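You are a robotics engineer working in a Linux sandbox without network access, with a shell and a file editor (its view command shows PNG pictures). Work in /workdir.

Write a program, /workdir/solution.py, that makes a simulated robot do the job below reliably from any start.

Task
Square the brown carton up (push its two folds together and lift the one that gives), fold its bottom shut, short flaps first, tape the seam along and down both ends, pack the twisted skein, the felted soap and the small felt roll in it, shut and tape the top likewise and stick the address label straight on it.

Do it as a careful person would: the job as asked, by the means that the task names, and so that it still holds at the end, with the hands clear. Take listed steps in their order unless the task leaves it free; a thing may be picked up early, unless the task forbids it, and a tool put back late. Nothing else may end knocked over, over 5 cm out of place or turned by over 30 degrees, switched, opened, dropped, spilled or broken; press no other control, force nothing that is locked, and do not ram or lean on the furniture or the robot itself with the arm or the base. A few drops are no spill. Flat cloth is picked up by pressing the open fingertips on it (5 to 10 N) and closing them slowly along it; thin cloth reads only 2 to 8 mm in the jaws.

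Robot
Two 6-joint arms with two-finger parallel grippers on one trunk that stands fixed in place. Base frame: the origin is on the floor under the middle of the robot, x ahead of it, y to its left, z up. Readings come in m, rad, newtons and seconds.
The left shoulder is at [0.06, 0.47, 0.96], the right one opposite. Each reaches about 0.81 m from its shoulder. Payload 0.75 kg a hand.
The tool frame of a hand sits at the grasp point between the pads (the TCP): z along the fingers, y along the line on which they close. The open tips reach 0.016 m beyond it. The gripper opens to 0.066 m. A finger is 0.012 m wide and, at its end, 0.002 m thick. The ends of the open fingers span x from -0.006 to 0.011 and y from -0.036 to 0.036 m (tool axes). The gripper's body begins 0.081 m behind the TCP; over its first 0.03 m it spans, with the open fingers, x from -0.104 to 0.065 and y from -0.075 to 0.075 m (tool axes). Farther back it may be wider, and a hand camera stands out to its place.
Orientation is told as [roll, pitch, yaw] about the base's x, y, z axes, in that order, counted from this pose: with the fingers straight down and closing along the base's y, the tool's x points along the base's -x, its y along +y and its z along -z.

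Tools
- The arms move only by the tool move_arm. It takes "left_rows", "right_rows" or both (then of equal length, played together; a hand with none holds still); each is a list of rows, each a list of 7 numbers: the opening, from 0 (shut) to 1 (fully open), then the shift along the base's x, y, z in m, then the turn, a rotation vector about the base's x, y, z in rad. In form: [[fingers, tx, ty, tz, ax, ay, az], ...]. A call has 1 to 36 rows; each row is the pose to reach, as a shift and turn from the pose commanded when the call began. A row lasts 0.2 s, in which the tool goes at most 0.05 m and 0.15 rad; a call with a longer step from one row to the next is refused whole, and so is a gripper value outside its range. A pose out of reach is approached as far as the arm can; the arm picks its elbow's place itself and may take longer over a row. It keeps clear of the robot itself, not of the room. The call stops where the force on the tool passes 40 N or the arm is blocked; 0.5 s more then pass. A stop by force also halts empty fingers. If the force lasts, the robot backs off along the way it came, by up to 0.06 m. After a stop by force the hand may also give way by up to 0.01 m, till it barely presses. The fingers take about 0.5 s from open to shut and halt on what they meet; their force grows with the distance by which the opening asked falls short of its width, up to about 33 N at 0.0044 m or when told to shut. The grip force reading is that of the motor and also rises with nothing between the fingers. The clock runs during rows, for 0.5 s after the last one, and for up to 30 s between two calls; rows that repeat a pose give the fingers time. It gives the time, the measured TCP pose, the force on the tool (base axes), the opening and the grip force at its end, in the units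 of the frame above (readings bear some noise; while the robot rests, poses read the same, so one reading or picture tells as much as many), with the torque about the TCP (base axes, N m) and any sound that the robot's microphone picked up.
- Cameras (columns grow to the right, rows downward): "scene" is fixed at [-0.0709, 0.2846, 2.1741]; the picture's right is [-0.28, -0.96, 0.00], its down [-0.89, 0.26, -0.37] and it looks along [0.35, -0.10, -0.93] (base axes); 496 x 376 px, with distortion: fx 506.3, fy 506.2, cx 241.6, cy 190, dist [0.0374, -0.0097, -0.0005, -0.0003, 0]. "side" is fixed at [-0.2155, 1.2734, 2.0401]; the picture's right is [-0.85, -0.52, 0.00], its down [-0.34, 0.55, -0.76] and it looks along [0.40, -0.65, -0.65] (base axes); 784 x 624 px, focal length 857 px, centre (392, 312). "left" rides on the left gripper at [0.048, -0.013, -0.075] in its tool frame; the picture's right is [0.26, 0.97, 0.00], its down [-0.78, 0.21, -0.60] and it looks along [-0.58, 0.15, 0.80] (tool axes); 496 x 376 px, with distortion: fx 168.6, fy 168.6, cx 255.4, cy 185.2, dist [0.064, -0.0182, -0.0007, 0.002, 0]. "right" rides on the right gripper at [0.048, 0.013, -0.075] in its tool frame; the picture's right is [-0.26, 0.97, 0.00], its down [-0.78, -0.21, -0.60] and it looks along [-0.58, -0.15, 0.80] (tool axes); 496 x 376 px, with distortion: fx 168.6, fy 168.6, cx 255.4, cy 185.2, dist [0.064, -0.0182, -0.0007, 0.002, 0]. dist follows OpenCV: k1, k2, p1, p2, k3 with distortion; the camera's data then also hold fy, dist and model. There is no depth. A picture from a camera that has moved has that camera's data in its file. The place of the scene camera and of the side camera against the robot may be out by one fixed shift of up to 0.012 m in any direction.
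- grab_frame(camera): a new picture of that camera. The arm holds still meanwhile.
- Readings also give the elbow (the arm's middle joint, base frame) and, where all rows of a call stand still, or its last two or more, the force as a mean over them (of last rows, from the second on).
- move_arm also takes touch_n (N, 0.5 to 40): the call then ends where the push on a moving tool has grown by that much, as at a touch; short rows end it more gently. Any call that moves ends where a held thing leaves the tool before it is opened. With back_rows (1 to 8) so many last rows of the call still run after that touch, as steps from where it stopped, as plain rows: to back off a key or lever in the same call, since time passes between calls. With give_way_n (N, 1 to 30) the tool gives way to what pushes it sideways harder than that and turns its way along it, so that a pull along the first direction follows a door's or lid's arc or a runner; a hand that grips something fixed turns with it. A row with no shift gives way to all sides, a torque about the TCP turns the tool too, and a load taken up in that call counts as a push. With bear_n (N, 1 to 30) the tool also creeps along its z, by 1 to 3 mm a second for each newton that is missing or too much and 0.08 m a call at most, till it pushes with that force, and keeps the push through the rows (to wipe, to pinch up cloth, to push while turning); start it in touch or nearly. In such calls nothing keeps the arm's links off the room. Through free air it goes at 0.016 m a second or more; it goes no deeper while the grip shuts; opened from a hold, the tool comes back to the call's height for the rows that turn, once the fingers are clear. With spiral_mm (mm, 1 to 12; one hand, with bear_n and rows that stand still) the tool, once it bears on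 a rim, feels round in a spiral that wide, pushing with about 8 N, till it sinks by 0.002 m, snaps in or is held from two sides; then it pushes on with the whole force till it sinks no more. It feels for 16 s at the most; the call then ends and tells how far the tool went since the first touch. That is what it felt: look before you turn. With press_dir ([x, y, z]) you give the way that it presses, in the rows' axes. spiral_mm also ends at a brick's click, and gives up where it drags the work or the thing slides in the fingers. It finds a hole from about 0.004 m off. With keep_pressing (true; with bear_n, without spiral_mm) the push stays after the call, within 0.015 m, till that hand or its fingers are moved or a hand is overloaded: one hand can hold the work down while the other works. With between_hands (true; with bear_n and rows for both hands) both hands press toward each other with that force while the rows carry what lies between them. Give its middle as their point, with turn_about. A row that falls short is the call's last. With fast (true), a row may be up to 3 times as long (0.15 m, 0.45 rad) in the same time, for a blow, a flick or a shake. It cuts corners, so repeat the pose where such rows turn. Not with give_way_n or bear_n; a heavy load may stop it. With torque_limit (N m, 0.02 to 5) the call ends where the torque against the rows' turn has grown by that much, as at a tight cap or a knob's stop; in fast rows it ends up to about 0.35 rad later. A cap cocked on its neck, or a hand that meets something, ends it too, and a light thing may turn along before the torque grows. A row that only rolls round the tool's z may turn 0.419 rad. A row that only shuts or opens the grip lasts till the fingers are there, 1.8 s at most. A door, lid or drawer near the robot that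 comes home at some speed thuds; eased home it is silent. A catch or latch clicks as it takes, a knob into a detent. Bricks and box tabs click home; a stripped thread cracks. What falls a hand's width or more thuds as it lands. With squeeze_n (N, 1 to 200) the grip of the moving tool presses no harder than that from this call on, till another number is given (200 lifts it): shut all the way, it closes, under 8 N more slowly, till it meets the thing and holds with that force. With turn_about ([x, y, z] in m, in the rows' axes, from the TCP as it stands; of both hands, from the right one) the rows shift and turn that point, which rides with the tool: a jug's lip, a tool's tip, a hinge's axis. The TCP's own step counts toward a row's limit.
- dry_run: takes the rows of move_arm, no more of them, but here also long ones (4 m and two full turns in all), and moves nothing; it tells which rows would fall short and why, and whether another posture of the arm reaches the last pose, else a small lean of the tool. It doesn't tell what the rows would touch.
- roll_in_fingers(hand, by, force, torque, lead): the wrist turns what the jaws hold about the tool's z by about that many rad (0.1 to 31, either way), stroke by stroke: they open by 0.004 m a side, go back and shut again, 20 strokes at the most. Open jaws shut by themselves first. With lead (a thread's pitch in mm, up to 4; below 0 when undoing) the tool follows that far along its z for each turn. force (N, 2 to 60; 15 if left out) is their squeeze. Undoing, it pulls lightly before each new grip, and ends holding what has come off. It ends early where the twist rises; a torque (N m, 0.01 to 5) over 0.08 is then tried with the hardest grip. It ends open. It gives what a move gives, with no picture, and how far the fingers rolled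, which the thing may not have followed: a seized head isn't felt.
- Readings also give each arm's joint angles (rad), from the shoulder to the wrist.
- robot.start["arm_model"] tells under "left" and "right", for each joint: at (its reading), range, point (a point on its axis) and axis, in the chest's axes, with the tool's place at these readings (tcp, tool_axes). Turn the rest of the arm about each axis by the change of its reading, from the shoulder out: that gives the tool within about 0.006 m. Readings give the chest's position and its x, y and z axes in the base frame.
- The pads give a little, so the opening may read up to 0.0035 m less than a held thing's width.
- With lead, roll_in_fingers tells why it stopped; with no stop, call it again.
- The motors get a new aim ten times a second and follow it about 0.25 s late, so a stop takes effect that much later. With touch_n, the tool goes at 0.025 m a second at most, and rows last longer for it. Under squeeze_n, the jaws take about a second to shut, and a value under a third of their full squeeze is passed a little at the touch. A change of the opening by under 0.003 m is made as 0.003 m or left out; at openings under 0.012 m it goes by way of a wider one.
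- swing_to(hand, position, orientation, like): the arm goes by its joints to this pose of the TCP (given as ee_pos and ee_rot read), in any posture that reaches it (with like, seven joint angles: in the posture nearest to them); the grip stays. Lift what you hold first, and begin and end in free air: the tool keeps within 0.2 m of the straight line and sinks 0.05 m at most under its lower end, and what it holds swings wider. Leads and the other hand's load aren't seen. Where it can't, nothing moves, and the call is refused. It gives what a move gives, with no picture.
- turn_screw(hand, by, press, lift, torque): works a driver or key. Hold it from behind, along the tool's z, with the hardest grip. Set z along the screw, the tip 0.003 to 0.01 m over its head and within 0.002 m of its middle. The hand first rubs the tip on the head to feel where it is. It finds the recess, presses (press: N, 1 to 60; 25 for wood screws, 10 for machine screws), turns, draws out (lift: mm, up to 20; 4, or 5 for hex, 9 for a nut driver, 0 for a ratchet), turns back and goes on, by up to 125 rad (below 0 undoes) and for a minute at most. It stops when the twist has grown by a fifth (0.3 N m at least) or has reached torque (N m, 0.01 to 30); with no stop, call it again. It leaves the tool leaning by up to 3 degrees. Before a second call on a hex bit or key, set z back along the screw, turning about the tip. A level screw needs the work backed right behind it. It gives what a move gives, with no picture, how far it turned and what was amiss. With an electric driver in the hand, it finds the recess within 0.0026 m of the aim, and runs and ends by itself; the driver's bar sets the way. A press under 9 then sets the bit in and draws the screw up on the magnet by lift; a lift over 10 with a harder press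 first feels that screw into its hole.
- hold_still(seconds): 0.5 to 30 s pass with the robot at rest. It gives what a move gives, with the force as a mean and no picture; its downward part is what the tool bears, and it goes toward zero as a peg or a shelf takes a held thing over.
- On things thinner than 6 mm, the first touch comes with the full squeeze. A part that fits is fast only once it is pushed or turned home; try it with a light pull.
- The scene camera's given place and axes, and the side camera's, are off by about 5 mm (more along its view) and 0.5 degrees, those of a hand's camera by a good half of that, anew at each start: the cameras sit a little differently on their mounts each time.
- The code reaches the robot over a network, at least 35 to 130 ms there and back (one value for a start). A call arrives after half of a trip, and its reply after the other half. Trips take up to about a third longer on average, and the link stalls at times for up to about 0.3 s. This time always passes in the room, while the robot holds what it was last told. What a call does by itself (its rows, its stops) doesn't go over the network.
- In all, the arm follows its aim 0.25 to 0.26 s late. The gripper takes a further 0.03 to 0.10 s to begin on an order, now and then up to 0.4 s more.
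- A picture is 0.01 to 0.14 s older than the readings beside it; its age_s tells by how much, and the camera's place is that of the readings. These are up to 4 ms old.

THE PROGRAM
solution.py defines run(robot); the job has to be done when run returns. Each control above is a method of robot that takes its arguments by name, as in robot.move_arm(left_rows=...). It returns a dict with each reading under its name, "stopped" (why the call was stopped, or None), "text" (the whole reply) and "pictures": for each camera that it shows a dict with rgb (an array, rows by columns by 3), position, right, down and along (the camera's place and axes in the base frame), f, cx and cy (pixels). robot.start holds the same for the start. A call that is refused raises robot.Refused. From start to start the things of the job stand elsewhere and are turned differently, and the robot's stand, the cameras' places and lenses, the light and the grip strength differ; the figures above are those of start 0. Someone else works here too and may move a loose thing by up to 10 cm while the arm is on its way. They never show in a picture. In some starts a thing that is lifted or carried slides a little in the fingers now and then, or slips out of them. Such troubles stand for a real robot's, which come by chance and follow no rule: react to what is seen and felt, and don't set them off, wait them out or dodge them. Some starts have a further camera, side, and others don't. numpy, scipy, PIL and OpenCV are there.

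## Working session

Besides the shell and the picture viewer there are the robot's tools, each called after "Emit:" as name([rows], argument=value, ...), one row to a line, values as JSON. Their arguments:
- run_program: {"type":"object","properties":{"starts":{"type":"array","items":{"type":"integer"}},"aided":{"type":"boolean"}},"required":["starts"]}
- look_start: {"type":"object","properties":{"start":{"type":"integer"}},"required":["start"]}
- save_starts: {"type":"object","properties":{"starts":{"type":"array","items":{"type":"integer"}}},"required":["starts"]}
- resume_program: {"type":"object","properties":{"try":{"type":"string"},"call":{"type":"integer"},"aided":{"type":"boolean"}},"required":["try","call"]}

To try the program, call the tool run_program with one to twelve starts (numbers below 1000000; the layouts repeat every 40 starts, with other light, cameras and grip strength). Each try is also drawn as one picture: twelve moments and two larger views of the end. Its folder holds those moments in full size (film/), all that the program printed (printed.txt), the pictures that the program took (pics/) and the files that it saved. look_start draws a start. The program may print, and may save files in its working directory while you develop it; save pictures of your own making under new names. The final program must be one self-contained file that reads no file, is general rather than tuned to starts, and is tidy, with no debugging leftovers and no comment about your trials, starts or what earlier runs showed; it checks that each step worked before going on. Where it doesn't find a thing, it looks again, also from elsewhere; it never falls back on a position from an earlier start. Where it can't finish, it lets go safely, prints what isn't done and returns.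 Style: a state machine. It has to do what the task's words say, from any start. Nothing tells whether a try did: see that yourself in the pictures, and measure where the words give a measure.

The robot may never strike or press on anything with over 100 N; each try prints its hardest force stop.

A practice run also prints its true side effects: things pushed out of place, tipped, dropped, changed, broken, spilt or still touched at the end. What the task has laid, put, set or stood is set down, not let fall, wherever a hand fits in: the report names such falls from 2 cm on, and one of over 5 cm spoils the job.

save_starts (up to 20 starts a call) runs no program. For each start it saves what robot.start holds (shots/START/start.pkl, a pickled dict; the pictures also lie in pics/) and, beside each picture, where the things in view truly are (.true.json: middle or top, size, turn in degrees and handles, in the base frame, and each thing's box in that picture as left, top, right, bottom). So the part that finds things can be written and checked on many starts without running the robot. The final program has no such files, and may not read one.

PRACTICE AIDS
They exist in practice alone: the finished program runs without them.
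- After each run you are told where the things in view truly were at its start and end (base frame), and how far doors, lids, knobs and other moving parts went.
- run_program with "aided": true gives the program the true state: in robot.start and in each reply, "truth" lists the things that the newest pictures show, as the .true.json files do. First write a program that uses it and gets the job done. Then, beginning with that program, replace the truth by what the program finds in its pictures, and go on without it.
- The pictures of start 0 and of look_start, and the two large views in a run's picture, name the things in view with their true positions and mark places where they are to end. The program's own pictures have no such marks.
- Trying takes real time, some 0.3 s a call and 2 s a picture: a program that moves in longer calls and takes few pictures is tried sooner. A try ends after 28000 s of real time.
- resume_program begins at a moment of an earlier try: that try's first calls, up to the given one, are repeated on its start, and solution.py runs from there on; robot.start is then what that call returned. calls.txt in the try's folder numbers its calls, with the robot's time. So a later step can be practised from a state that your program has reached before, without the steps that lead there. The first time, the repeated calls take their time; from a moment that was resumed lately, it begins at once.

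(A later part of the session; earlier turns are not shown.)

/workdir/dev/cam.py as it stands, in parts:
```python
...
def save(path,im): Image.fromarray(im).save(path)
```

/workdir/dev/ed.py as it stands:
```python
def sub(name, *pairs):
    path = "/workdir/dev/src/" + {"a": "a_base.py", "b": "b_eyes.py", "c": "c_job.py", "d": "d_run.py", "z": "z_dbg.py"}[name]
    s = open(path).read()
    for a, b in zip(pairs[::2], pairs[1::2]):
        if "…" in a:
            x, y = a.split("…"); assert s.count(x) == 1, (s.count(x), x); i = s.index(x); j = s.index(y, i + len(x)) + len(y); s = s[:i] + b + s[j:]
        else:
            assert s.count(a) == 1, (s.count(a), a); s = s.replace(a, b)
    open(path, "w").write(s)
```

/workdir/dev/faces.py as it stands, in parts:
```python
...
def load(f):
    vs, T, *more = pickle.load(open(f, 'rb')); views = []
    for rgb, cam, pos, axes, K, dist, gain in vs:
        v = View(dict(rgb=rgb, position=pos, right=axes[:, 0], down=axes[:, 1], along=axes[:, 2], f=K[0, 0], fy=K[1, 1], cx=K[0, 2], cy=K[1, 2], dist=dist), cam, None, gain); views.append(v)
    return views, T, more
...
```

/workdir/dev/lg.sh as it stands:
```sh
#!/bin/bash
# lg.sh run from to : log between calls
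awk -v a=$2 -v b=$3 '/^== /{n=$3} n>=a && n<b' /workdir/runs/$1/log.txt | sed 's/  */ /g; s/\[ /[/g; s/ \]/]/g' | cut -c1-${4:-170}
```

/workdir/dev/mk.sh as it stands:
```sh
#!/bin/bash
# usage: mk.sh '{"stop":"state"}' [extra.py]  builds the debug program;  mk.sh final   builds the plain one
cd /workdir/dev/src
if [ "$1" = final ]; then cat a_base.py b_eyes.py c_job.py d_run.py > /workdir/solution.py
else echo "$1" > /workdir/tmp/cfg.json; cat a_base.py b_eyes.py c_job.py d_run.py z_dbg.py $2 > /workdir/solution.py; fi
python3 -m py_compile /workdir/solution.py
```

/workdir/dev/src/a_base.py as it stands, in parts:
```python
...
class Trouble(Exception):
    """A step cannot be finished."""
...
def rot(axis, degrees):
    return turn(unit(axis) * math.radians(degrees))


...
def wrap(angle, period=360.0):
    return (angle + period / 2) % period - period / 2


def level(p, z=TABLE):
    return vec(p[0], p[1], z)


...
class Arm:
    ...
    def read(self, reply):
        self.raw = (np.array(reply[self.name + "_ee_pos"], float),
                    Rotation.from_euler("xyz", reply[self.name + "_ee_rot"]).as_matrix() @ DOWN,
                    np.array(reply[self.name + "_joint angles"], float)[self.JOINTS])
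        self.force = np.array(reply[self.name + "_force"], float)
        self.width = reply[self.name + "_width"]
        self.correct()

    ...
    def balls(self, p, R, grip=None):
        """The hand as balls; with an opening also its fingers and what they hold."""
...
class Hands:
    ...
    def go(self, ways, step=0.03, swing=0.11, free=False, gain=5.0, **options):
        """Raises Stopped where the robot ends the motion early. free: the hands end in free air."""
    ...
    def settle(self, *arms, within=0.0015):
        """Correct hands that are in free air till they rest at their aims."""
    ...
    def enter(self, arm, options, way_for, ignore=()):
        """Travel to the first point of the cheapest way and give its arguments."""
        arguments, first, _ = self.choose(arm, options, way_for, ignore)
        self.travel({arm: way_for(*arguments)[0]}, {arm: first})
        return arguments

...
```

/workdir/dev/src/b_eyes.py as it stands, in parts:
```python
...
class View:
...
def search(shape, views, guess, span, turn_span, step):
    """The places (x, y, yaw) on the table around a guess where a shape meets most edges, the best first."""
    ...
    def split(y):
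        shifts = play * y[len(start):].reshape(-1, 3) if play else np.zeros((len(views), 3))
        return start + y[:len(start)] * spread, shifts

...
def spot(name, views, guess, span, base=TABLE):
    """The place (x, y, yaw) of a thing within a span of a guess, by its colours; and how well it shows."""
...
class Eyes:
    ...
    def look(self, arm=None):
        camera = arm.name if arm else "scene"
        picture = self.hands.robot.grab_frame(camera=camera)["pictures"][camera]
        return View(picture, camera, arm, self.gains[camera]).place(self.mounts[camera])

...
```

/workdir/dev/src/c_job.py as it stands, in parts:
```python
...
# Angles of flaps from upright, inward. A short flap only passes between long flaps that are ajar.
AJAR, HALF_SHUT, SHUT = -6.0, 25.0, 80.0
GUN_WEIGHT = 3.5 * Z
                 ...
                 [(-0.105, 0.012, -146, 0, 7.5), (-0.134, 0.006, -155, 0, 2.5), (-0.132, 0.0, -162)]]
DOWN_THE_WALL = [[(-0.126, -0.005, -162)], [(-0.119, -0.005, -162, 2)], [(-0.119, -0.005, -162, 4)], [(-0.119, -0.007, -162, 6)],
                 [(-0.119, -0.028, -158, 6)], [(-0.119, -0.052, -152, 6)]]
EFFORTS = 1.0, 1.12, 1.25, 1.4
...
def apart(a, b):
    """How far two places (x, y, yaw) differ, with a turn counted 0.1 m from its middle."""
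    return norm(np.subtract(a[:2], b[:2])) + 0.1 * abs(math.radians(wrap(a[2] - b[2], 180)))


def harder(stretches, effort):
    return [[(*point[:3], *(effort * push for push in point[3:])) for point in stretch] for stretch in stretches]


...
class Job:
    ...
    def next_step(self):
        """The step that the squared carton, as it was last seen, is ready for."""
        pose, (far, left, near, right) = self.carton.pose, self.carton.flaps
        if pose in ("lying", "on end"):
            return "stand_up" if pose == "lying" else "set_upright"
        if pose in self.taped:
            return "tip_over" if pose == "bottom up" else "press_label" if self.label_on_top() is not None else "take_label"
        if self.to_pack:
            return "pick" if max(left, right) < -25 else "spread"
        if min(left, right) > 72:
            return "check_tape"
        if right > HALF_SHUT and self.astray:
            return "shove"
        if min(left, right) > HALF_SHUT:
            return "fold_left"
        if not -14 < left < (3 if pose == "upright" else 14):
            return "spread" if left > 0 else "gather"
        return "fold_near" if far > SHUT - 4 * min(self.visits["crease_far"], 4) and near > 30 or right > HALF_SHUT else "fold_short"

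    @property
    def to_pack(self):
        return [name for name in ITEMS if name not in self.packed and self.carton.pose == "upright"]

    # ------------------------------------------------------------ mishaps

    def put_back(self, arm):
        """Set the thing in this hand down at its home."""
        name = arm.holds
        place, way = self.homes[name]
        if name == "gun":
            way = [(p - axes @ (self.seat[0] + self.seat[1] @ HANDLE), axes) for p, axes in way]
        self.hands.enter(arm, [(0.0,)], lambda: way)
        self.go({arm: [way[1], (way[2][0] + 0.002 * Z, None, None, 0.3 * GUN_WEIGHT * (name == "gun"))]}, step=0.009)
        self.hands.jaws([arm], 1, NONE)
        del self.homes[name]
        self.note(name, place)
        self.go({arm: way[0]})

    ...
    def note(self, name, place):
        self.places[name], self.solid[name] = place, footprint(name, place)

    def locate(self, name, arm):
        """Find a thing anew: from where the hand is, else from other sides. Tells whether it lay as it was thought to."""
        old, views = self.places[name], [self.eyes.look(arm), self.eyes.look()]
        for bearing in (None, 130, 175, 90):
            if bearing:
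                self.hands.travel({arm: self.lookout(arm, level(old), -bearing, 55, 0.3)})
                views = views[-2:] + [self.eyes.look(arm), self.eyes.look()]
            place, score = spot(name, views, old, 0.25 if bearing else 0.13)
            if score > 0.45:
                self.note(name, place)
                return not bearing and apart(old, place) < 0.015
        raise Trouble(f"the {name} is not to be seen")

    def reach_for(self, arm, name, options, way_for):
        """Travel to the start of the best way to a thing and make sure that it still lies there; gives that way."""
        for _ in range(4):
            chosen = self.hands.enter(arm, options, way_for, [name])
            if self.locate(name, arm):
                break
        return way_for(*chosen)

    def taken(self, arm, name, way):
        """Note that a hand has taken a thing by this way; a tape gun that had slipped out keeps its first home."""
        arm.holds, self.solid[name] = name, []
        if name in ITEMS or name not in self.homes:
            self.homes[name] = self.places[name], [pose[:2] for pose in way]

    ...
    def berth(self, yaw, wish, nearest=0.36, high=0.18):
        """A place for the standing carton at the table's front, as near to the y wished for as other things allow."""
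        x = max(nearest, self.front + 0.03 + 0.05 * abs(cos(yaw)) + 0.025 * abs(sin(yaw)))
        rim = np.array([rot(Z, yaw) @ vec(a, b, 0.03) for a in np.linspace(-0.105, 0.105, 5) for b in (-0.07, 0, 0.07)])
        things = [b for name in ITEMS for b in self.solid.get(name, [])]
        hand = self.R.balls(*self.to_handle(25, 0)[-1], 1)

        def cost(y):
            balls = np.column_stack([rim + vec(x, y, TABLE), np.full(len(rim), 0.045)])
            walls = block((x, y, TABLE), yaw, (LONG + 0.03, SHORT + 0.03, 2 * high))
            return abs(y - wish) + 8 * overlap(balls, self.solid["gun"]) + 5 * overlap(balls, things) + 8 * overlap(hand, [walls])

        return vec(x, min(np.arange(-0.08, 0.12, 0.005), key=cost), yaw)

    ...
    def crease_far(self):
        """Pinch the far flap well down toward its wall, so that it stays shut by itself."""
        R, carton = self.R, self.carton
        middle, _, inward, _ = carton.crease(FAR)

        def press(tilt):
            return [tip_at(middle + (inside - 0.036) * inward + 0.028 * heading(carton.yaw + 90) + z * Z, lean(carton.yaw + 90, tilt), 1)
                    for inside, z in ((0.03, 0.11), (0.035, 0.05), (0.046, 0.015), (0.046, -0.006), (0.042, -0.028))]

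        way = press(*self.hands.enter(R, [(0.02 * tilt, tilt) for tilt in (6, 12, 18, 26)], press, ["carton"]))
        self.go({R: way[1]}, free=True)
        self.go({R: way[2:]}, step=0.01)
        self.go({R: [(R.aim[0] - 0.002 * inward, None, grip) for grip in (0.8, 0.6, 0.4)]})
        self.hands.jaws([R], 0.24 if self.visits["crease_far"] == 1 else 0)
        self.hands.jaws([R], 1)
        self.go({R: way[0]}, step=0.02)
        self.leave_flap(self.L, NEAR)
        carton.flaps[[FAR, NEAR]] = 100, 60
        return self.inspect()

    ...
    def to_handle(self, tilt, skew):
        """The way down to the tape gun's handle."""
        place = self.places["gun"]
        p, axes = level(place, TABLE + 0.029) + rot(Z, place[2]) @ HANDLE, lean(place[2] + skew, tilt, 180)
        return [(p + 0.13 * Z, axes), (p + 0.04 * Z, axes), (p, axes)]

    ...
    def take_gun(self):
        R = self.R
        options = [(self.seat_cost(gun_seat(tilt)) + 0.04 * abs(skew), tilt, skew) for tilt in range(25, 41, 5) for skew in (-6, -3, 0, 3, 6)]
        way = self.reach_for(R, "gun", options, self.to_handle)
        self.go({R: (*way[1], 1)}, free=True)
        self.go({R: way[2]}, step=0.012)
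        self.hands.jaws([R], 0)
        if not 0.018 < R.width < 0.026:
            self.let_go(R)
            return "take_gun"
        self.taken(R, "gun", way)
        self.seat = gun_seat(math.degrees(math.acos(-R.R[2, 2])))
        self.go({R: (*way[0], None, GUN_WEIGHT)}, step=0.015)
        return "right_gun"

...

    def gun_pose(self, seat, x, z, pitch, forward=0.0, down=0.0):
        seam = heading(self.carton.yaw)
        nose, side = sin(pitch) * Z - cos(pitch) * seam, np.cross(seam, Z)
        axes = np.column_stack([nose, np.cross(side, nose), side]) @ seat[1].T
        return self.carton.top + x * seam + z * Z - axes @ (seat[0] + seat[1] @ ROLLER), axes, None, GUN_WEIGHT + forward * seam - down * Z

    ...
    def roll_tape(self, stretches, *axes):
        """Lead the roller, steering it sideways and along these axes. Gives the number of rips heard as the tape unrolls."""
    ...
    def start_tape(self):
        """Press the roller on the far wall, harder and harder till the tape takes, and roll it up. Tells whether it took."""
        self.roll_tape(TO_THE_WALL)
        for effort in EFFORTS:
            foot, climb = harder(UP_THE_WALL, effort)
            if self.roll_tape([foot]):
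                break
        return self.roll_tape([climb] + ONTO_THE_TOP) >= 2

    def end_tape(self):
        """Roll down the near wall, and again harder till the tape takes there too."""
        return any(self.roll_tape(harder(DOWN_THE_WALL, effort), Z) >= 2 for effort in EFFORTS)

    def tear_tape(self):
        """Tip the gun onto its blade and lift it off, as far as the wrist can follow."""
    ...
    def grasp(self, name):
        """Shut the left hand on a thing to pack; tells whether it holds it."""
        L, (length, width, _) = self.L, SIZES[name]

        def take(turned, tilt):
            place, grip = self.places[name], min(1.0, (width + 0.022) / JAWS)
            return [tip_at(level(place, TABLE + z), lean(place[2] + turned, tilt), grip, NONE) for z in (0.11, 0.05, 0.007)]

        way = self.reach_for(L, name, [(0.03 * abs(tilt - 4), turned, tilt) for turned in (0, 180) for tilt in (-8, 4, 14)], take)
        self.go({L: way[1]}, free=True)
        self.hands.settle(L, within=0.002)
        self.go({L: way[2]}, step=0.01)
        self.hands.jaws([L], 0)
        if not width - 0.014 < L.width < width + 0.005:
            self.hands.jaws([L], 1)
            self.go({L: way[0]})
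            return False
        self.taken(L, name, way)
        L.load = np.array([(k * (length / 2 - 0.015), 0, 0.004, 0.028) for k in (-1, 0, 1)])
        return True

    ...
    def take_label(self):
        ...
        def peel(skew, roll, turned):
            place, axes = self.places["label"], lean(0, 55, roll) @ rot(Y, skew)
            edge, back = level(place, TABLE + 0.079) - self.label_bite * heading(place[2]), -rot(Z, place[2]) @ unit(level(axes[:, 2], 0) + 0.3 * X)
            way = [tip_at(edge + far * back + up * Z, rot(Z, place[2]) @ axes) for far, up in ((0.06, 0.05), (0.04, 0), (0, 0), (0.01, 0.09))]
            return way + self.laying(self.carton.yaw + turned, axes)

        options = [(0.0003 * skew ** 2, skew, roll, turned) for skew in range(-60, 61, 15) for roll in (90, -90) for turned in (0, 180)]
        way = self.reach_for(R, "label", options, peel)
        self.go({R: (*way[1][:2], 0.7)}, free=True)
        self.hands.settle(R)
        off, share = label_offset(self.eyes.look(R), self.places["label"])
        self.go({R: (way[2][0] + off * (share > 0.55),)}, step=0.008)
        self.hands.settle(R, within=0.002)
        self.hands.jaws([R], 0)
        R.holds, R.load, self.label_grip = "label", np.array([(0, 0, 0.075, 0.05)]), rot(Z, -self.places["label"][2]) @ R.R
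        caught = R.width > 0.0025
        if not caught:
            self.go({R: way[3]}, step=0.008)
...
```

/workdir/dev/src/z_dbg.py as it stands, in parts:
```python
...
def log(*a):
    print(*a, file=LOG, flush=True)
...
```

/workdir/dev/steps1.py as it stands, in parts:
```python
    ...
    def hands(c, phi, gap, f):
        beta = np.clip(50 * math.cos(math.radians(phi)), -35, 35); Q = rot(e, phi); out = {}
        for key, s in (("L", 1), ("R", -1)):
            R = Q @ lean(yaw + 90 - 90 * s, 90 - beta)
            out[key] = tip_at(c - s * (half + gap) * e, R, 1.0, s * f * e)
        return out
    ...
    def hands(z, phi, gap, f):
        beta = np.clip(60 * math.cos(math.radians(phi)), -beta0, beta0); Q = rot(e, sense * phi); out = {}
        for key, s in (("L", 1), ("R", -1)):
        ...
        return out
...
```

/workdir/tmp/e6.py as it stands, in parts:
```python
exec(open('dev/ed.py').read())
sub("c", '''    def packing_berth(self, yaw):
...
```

View /workdir/tmp/a.png

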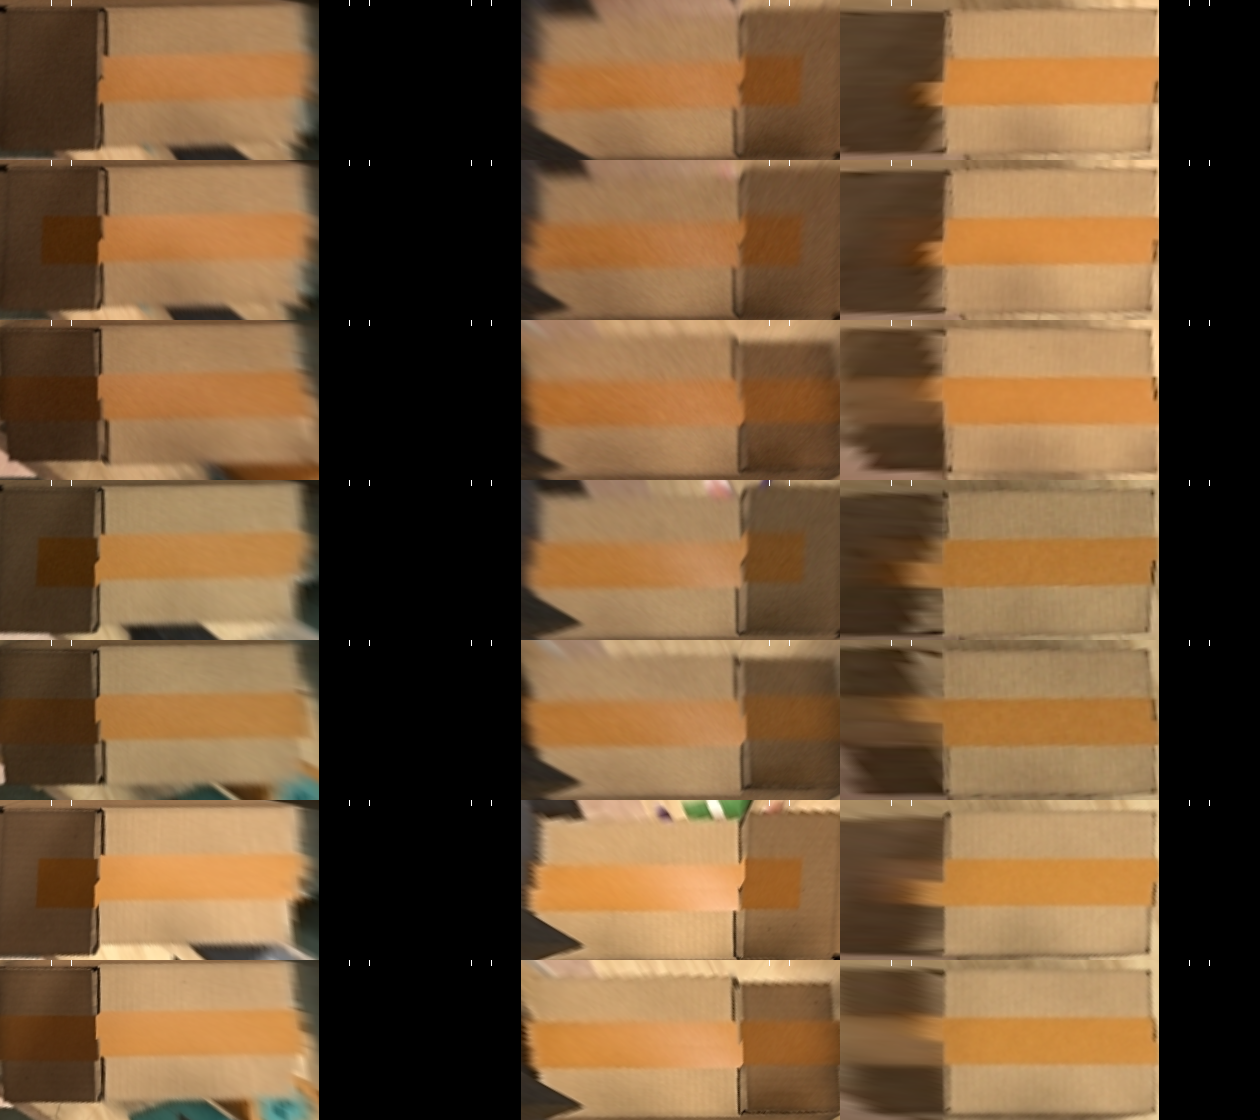

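```bash
cd /workdir && cat > tmp/nw.py <<'E'
import glob,re,sys
for f in sorted(glob.glob('/workdir/runs/*/log.txt')):
    if f.split('/')[3] < sys.argv[1]: continue
    for blk in open(f).read().split('== tape ')[1:]:
        blk=blk.split('\n==')[0]; out=[]
        for l in blk.split('\n'):
            m=re.search(r'(roll_tape|steady|tear_tape).* e\[\s*(-?\d+)\s+(-?\d+)\s+(-?\d+)\]',l)
            if m: out.append([m.group(1),m.group(4),''])
            elif 'heard' in l and out: out[-1][2]=l.replace('heard','').replace('snap','S').replace('rip','r').replace(',','').replace(' ','')
        k=max([i for i,o in enumerate(out) if o[0]=='steady'],default=0)
        print(f.split('/')[3].replace('start',''),blk.split()[0],'.'.join(o[2] for o in out[:k-1]),'|','.'.join(o[2] for o in out[k+1:k+4]),'|',' '.join(o[1]+o[2] for o in out[k+4:]))
E
python3 tmp/nw.py 123
```

```text
123_15 210 ..r.r..r.r | rr.rrr.rr | -5 -3 3 9r 7r 8S
123_15 486 ...Sr.Srr.r.r.r | rr.rr.rr | -4 -3 2r 12 8r 6S
123_16 167 ...r.rr..r.r | rr.rr.r | 0 -3 3 10r 12 11S
123_16 454 ..r...Sr.r | rr.rrr.rr | -2 -6 2 12r 12r -2S
123_16 525 ..r.Sr..Sr.r | rr.rrr.rr | 0 -6 3 7r 11 10S
123_16 597 ..r...Sr.r | rr.rrr.rr | -1 -5 3 9r 10r 10S
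123_16 668 ..r.r.r.r.r | rr.rr.rr | 0 -7 2 14r 8r 9S
123_24 159 .r.r.r.r.r | rr.rr.r | -4 -4 0 13r 10r 9S
123_24 422 .r.rr..r.r | rr.rrr.rr | 0 -5 0r 10 13r 10S
123_31 171 .r.r.r.r.r | rr.rrr.rr | -1 -3 2 7r 15r 10S
123_31 563 .r.r..r.r | rr.rrr.r | 0 0 3 8r 14r 10SrS
123_31 647 .r.rr..r.r | rr.rr.rr | -1 0 5 7r 13r 12S
123_31 731 .r.rr..r.r | rr.rrr.r | 0 2 4 9r 13r 11S
123_33 205 .r.r..r.r | rr.rrr.rr | -9 -1 3r 9 10r 7S
123_33 476 .r.r..r.r | rr.rrr.r | 0 -4 2r 10 11r 9S
123_37 174 ..r.rr..r.r | rr.rrr.rr | -8 -1 3 10r 9r 9S
123_37 449 ..r.r..r.r | rr.rrr.r | 4 -5 1 7r 9 10S
128_31 577 .r.r..r.r | rr.rrr.rr | -1 -3 1r 10 12r 8rSr 10S
129_20 149 .r.r.r.r.r | rr.rrr.rr | -2 -3 3r 8 11r 8r 9S
129_20 419 .r.r..r.r | rr.rrr.rr | -9 -3 2 7r 11r 8rSr 8S
129_23 148 .r.rr..r.r | rr.rrr.rr | -5 -2 3 9r 9r 7r 10S
129_25 157 .r.r.r.r.r | rr.rr.rr | -1 -3 2 9r 14r 13r 15S
129_27 157 .r.r..r.r | rr.rrr.rr | -3 -3 1 10r 11r 10r 11S
129_27 426 .r.r.r.r.r | rr.rrr.rr | -10 -1 1r 8 8r 7r 7SrS
129_28 148 .r.r..r.r | rr.rrr.rr | -2 -5 14 7r 8 9r -38
129_28 215 .r...r.r | rr.rrr.r | -1 -4 3r 11 8r 9r 13S
129_28 501 .r.r.r..r | rr.rrr.r | 0 -7r 0 16 12r -2r 3S
129_29 149 .r.rr..r.r | rr.rrr.rr | 1 -5 2r 7 12r 11r 13S
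129_29 429 .r.r.r..r | rr.rrr.r | -2 -6 1r 14 8r 8rSr 9S
```

```bash
cd /workdir && cat > tmp/e.py <<'E'
exec(open('dev/ed.py').read())
sub("c", '''        return "fold_near" if far > SHUT - 4 * min(self.visits["crease_far"], 4) and near > 30 or right > HALF_SHUT else "fold_short"''',
'''        creased = far > SHUT - 4 * min(self.visits["crease_far"], 4) and self.visits["crease_far"] > self.visits["fold_right"]
        return "fold_near" if creased and near > 30 or right > HALF_SHUT else "fold_short"''',
'''-6.0, 25.0, 80.0''', '''-6.0, 25.0, 87.0''',
'''0.24 if self.visits["crease_far"] == 1 else 0''', '''0.19 if self.visits["crease_far"] == 1 else 0''',
'''            if score > 0.45:
                self.note(name, place)''', '''            if score > 0.45:
                self.note(name, level(place, old[2] + wrap(place[2] - old[2], 180)))''',
'''        """Travel to the start of the best way to a thing and make sure that it still lies there; gives that way."""
        for _ in range(4):
            chosen = self.hands.enter(arm, options, way_for, [name])
            if self.locate(name, arm):
                break
        return way_for(*chosen)
''', '''        """Go to the second point of the best way to a thing, and see at both points that it still lies there. Gives that way."""
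        for _ in range(5):
            chosen = self.hands.enter(arm, options, way_for, [name])
            if self.locate(name, arm):
                way = way_for(*chosen)
                self.go({arm: way[1]}, free=True)
                place, _ = spot(name, [self.eyes.look(arm)], self.places[name], 0.13)
                if apart(place, self.places[name]) < 0.025:
                    return way
                self.go({arm: way[0]})
        raise Trouble(f"the {name} does not stay where it is seen")
''',
'''        self.go({R: (*way[1], 1)}, free=True)
''', '',
'''        return [(p + 0.13 * Z, axes), (p + 0.04 * Z, axes), (p, axes)]''', '''        return [(p + z * Z, axes, 1) for z in (0.13, 0.04, 0)]''',
'''self.R.balls(*self.to_handle(25, 0)[-1], 1)''', '''self.R.balls(*self.to_handle(25, 0)[-1])''',
'''self.go({R: (*way[0], None, GUN_WEIGHT)}''', '''self.go({R: (*way[0][:2], None, GUN_WEIGHT)}''',
'''        self.go({L: way[1]}, free=True)
        self.hands.settle(L, within=0.002)''', '''        self.hands.settle(L, within=0.002)''',
'''        self.go({R: (*way[1][:2], 0.7)}, free=True)
''', '',
'''rot(Z, place[2]) @ axes) for far, up in''', '''rot(Z, place[2]) @ axes, 0.7) for far, up in''',
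'''        del self.homes[name]
''', '',
'''a tape gun that had slipped out keeps its first home''', '''the tape gun keeps its first home''',
'''[[(-0.126, -0.005, -162)], [(-0.119, -0.005, -162, 2)], [(-0.119, -0.005, -162, 4)], [(-0.119, -0.007, -162, 6)],''',
'''[[(-0.126, -0.007, -162)], [(-0.119, -0.007, -162, 2)], [(-0.119, -0.009, -162, 4)], [(-0.119, -0.011, -162, 6)],''',
'''        return any(self.roll_tape(harder(DOWN_THE_WALL, effort), Z) >= 2 for effort in EFFORTS)
''', '''        for effort in EFFORTS:
            rips = 0
            for stretch in harder(DOWN_THE_WALL, effort):
                rips += self.roll_tape([stretch], Z)
                x, _, z = self.roller_at
                if x > -0.105 and z > -0.008:
                    break
            if rips >= 2 and z < -0.025:
                return True
        return False
''',
'''"""Roll down the near wall, and again harder till the tape takes there too."""''', '''"""Roll down the near wall; again and harder where the tape does not take or the roller rides up over the edge."""''',
'''        R = self.R
        x, _, z = (R.p + R.R @ self.roller - self.carton.top) @ rot(Z, self.carton.yaw)
''', '''        R, (x, _, z) = self.R, self.roller_at
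''',
'''    def gun_pose(self,''', '''    @property
    def roller_at(self):
        """Where the roller is, from the middle of the carton's top and in its axes."""
        return (self.R.p + self.R.R @ self.roller - self.carton.top) @ rot(Z, self.carton.yaw)

    def gun_pose(self,''')
E
python3 tmp/e.py; dev/mk.sh '{"lines":3}'
```

```text
(no output)
```

Emit:
resume_program(try="129_start23", call=416, aided=true)

```text
start 23: the program ran to its end; ended at 1157 s after 280 calls; force stops 0; side effects: none; picture: runs/130_start23/film.png
truly, at the start (base frame, m): brown carton middle [0.439, 0.115, 0.742], turned -77.0 degrees; twisted skein middle [0.375, 0.399, 0.758], turned 94.0 degrees; brown carton inside top [0.396, 0.105, 0.813], turned -77.0 degrees; felted soap middle [0.469, 0.366, 0.756], turned -149.0 degrees; small felt roll middle [0.586, 0.308, 0.759], turned -95.0 degrees; address label middle [0.649, -0.476, 0.815], turned -80.0 degrees; brown carton back bottom flap middle [0.388, -0.041, 0.751], turned to 0.0 degrees (shut 90.0, open 0.0); brown carton left wall middle [0.431, 0.149, 0.748], turned to 2.0 degrees (shut 90.0, open 0.0); brown carton left top flap middle [0.511, 0.168, 0.748], turned to 0.0 degrees (shut 90.0, open 0.0); brown carton left bottom flap middle [0.351, 0.13, 0.748], turned to 0.0 degrees (shut 90.0, open 0.0); brown carton front bottom flap middle [0.355, 0.095, 0.742], turned to 0.0 degrees (shut 90.0, open 0.0); brown carton back wall middle [0.472, -0.021, 0.751], turned to 178.0 degrees (shut 90.0, open 0.0); brown carton front top flap middle [0.523, 0.135, 0.742], turned to 0.0 degrees (shut 90.0, open 0.0); leaflet middle [0.734, 0.27, 0.887], turned -90.0 degrees; brown carton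 back top flap middle [0.556, -0.001, 0.751], turned to 0.0 degrees (shut 90.0, open 0.0); teal tape gun middle [0.554, -0.25, 0.769], turned 31.0 degrees
truly, at the end (base frame, m): brown carton middle [0.392, -0.063, 0.792], turned 155.0 degrees; twisted skein middle [0.376, -0.03, 0.766], turned 155.0 degrees; brown carton inside top [0.422, 0.002, 0.748], turned 155.0 degrees; felted soap middle [0.418, 0.052, 0.762], turned -25.0 degrees; small felt roll middle [0.39, 0.006, 0.766], turned -25.0 degrees; address label middle [0.656, -0.482, 0.815], turned -87.0 degrees; label feeder middle [0.672, -0.471, 0.777], turned -80.0 degrees; teal tape gun middle [0.562, -0.257, 0.769], turned 41.0 degrees; brown carton right top flap middle [0.355, 0.035, 0.839], turned to 90.0 degrees (shut 90.0, open 0.0); brown carton back top flap middle [0.431, 0.038, 0.843], turned to 90.3 degrees (shut 90.0, open 0.0); brown carton back wall middle [0.446, 0.07, 0.792], turned to 92.8 degrees (shut 90.0, open 0.0); brown carton right wall middle [0.322, 0.049, 0.792], turned to 87.2 degrees (shut 90.0, open 0.0); brown carton front top flap middle [0.407, -0.03, 0.843], turned to 90.3 degrees (shut 90.0, open 0.0); brown carton left top flap middle [0.483, -0.028, 0.837], turned to 93.7 degrees (shut 90.0, open 0.0); brown carton back bottom flap middle [0.431, 0.038, 0.742], turned to 90.0 degrees (shut 90.0, open 0.0); brown carton left wall middle [0.516, -0.041, 0.792], turned to 87.2 degrees (shut 90.0, open 0.0)
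truly, parts that move: brown carton back bottom flap turns from 90 (shut) to 0 (open) degrees: 0 at the start, -1.1 to 90.3 on the way, 90 at the end; brown carton left wall turns from 90 (shut) to 0 (open) degrees: 2 at the start, 2 to 135 on the way, 87.2 at the end; brown carton left top flap turns from 90 (shut) to 0 (open) degrees: 0 at the start, -2.2 to 172 on the way, 93.7 at the end; brown carton left bottom flap turns from 90 (shut) to 0 (open) degrees: 0 at the start, -2.2 to 104.6 on the way, 89.7 at the end; brown carton front bottom flap turns from 90 (shut) to 0 (open) degrees: 0 at the start, -4.6 to 90.5 on the way, 90 at the end; brown carton back wall turns from 90 (shut) to 0 (open) degrees: 178 at the start, 45 to 178 on the way, 92.8 at the end; brown carton front top flap turns from 90 (shut) to 0 (open) degrees: 0 at the start, -35.2 to 90.4 on the way, 90.3 at the end; brown carton back top flap turns from 90 (shut) to 0 (open) degrees: 0 at the start, -35.1 to 90.4 on the way, 90.3 at the end
resumed 129_start23/state416.key inspect 0.000
  REACH fold_short:1655 right short 0.018 to [ 0.445 -0.028  0.851] q [ 0.7   1.07  0.58  0.45  1.58 -0.48]
  REACH leave_flap:1667 right short 0.076 to [ 0.478 -0.099  0.931] q [ 0.57  0.93  0.58  0.45  1.76 -0.54]
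inspect@416 short@420 crease_far@429 near@442 right@465 left@471 take_gun@478 right_gun@489 tape@494 put_gun@531 check_tape@537 take_label@549 stick_label@571 take_label@593 stick_label@608 take_label@630 stick_label@646 take_label@668 take_label@685 take_label@696 -> take_label
```

```bash
cd /workdir; ls -d runs/13*; dev/lg.sh 130_start23 478 489 130; dev/lg.sh 130_start23 549 571 140;  dev/lg.sh 130_start23 593 608 140; ls runs/130_start23/lab*; python3 - <<'E'
exec(open('/workdir/dev/faces.py').read().split('if __name__')[0])
import glob
ims=[load(f)[0][0].rgb[::-1,::-1] for f in sorted(glob.glob('/workdir/runs/130_start23/lab*.pkl'))[0:6]]
Image.fromarray(np.vstack([np.hstack(ims[:3]),np.hstack(ims[3:])])).save('/workdir/tmp/a.png')
E
```

```text
runs/130_start23
== take_gun 478
 choose right [40.0, 6.0] [0.3 0.2 2. 0.8 0.3 2.1] 1.33
 [479 855s travel:528] r [0.522 -0.286 0.886] e[-2 -1 -1] r0 F[1 0 2] w0.066
 spot gun [0.554 -0.255 39.945] 0.79 err [-4. -2.] -0
 choose right [40.0, 0.0] [0.2 0.3 1.9 0.8 0.4 2.] 0.81
 [482 857s travel:528] r [0.533 -0.295 0.887] e[-1 -1 0] r0 F[-5 -1 1] w0.066
 spot gun [0.553 -0.255 39.661] 0.82 err [-5. -2.] -0
 [485 858s reach_for:1268] r [0.532 -0.293 0.798] e[-2 1 1] r0 F[1 0 2] w0.066
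 spot gun [0.551 -0.259 39.266] 0.83 err [-7. -6.] -1
 [487 860s take_gun:1769] r [0.534 -0.293 0.756] e[0 1 -1] r0 F[-5 -1 4] w0.066
 [488 862s jaws:398] r [0.534 -0.293 0.756] e[0 1 -1] r0 F[-5 0 2] w0.0218
 [489 864s take_gun:1776] r [0.534 -0.294 0.882] e[0 0 -4] r1 F[4 0 -8] w0.0218 T0.38 g33
== take_label 549
 choose right [30.0, -90.0, 180.0] [0.3 0.4 2.2 1.2 -0.7 -2.6] 1.62
 [550 967s travel:523] r [0.622 -0.251 0.869] e[1 -1 -2] r1 F[9 2 -3] w0.0461
 [551 flip right] None
 [552 970s travel:528] r [0.554 -0.46 0.867] e[0 -1 -2] r0 F[6 1 -4] w0.0461
 spot label [0.64 -0.475 11.904] 0.89 err [-9. 1.] 2
 [555 972s reach_for:1268] r [0.571 -0.473 0.818] e[0 -2 -1] r0 F[-5 -1 3] w0.0461
 spot label [0.627 -0.488 -19.272] 0.71 err [-22. -12.] -29
 [557 974s reach_for:1272] r [0.553 -0.465 0.868] e[1 1 -1] r0 F[6 2 -5] w0.0461
 choose right [30.0, -90.0, 180.0] [0.2 0.3 2.2 1.1 -0.6 -2.5] 1.32
 [558 975s travel:528] r [0.553 -0.465 0.869] e[1 1 -1] r0 F[6 1 -5] w0.0461
 spot label [0.639 -0.475 11.733] 0.91 err [-10. 1.] 2
 [561 976s reach_for:1268] r [0.572 -0.47 0.821] e[0 2 2] r0 F[-6 -1 3] w0.0461
 spot label [0.629 -0.476 10.789] 0.75 err [-20. -0.] 1
 [563 977s settle:409] r [0.573 -0.471 0.818] e[2 0 -1] r1 F[2 1 3] w0.0461
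 [564 978s settle:409] r [0.57 -0.474 0.817] e[-1 -2 -2] r1 F[5 0 -7] w0.0461
 [565 978s settle:409] r [0.571 -0.471 0.818] e[-1 0 0] r0 F[-1 0 -6] w0.0461
 label off [4. -0. -6.] q0.76
 [567 980s take_label:2103] r [0.611 -0.48 0.816] e[-2 1 3] r0 F[-6 0 2] w0.0461
 [568 981s settle:409] r [0.614 -0.481 0.812] e[0 0 -1] r0 F[-7 0 3] w0.0461
 [569 983s jaws:398] r [0.617 -0.481 0.817] e[3 0 3] r1 F[-10 0 8] w0.0
 [570 986s take_label:2109] r [0.6 -0.48 0.905] e[0 -1 -4] r1 F[5 0 -4] w0.0459
 label off [8. -2. -16.] q0.61
== take_label 593
 choose right [-30.0, 90.0, 180.0] [0.2 0.3 2.2 1.1 -0.6 0.6] 1.60
 [594 1031s travel:523] r [0.507 -0.202 0.964] e[-2 -1 3] r0 F[1 0 3] w0.0461
 [595 flip right] None
 [596 1034s travel:528] r [0.551 -0.467 0.869] e[-1 -1 0] r1 F[-1 0 2] w0.0461
 spot label [0.628 -0.473 9.618] 0.87 err [-7. 6.] -0
 choose right [-30.0, 90.0, 180.0] [0.3 0.3 2.2 1.2 -0.7 0.6] 1.33
 [599 1036s travel:528] r [0.541 -0.462 0.868] e[0 0 -1] r0 F[6 1 -5] w0.0461
 spot label [0.627 -0.473 9.054] 0.88 err [-8. 6.] -1
 [602 1037s reach_for:1268] r [0.558 -0.465 0.818] e[-1 0 -1] r0 F[-3 0 4] w0.0461
 spot label [0.616 -0.466 9.124] 0.83 err [-19. 13.] -1
 label off [-9. 10. 3.] q0.76
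 [605 1039s take_label:2103] r [0.589 -0.467 0.823] e[0 0 0] r0 F[-7 -1 2] w0.0461
 [606 1040s jaws:398] r [0.59 -0.467 0.823] e[1 0 1] r0 F[-2 0 2] w0.0
 [607 1043s take_label:2109] r [0.588 -0.475 0.908] e[0 0 -1] r0 F[-1 1 -5] w0.0464
 label off [6. -4. -5.] q0.78
runs/130_start23/lab566.pkl
runs/130_start23/lab571.pkl
runs/130_start23/lab604.pkl
runs/130_start23/lab608.pkl
runs/130_start23/lab641.pkl
runs/130_start23/lab646.pkl
runs/130_start23/lab680.pkl
runs/130_start23/lab692.pkl
```

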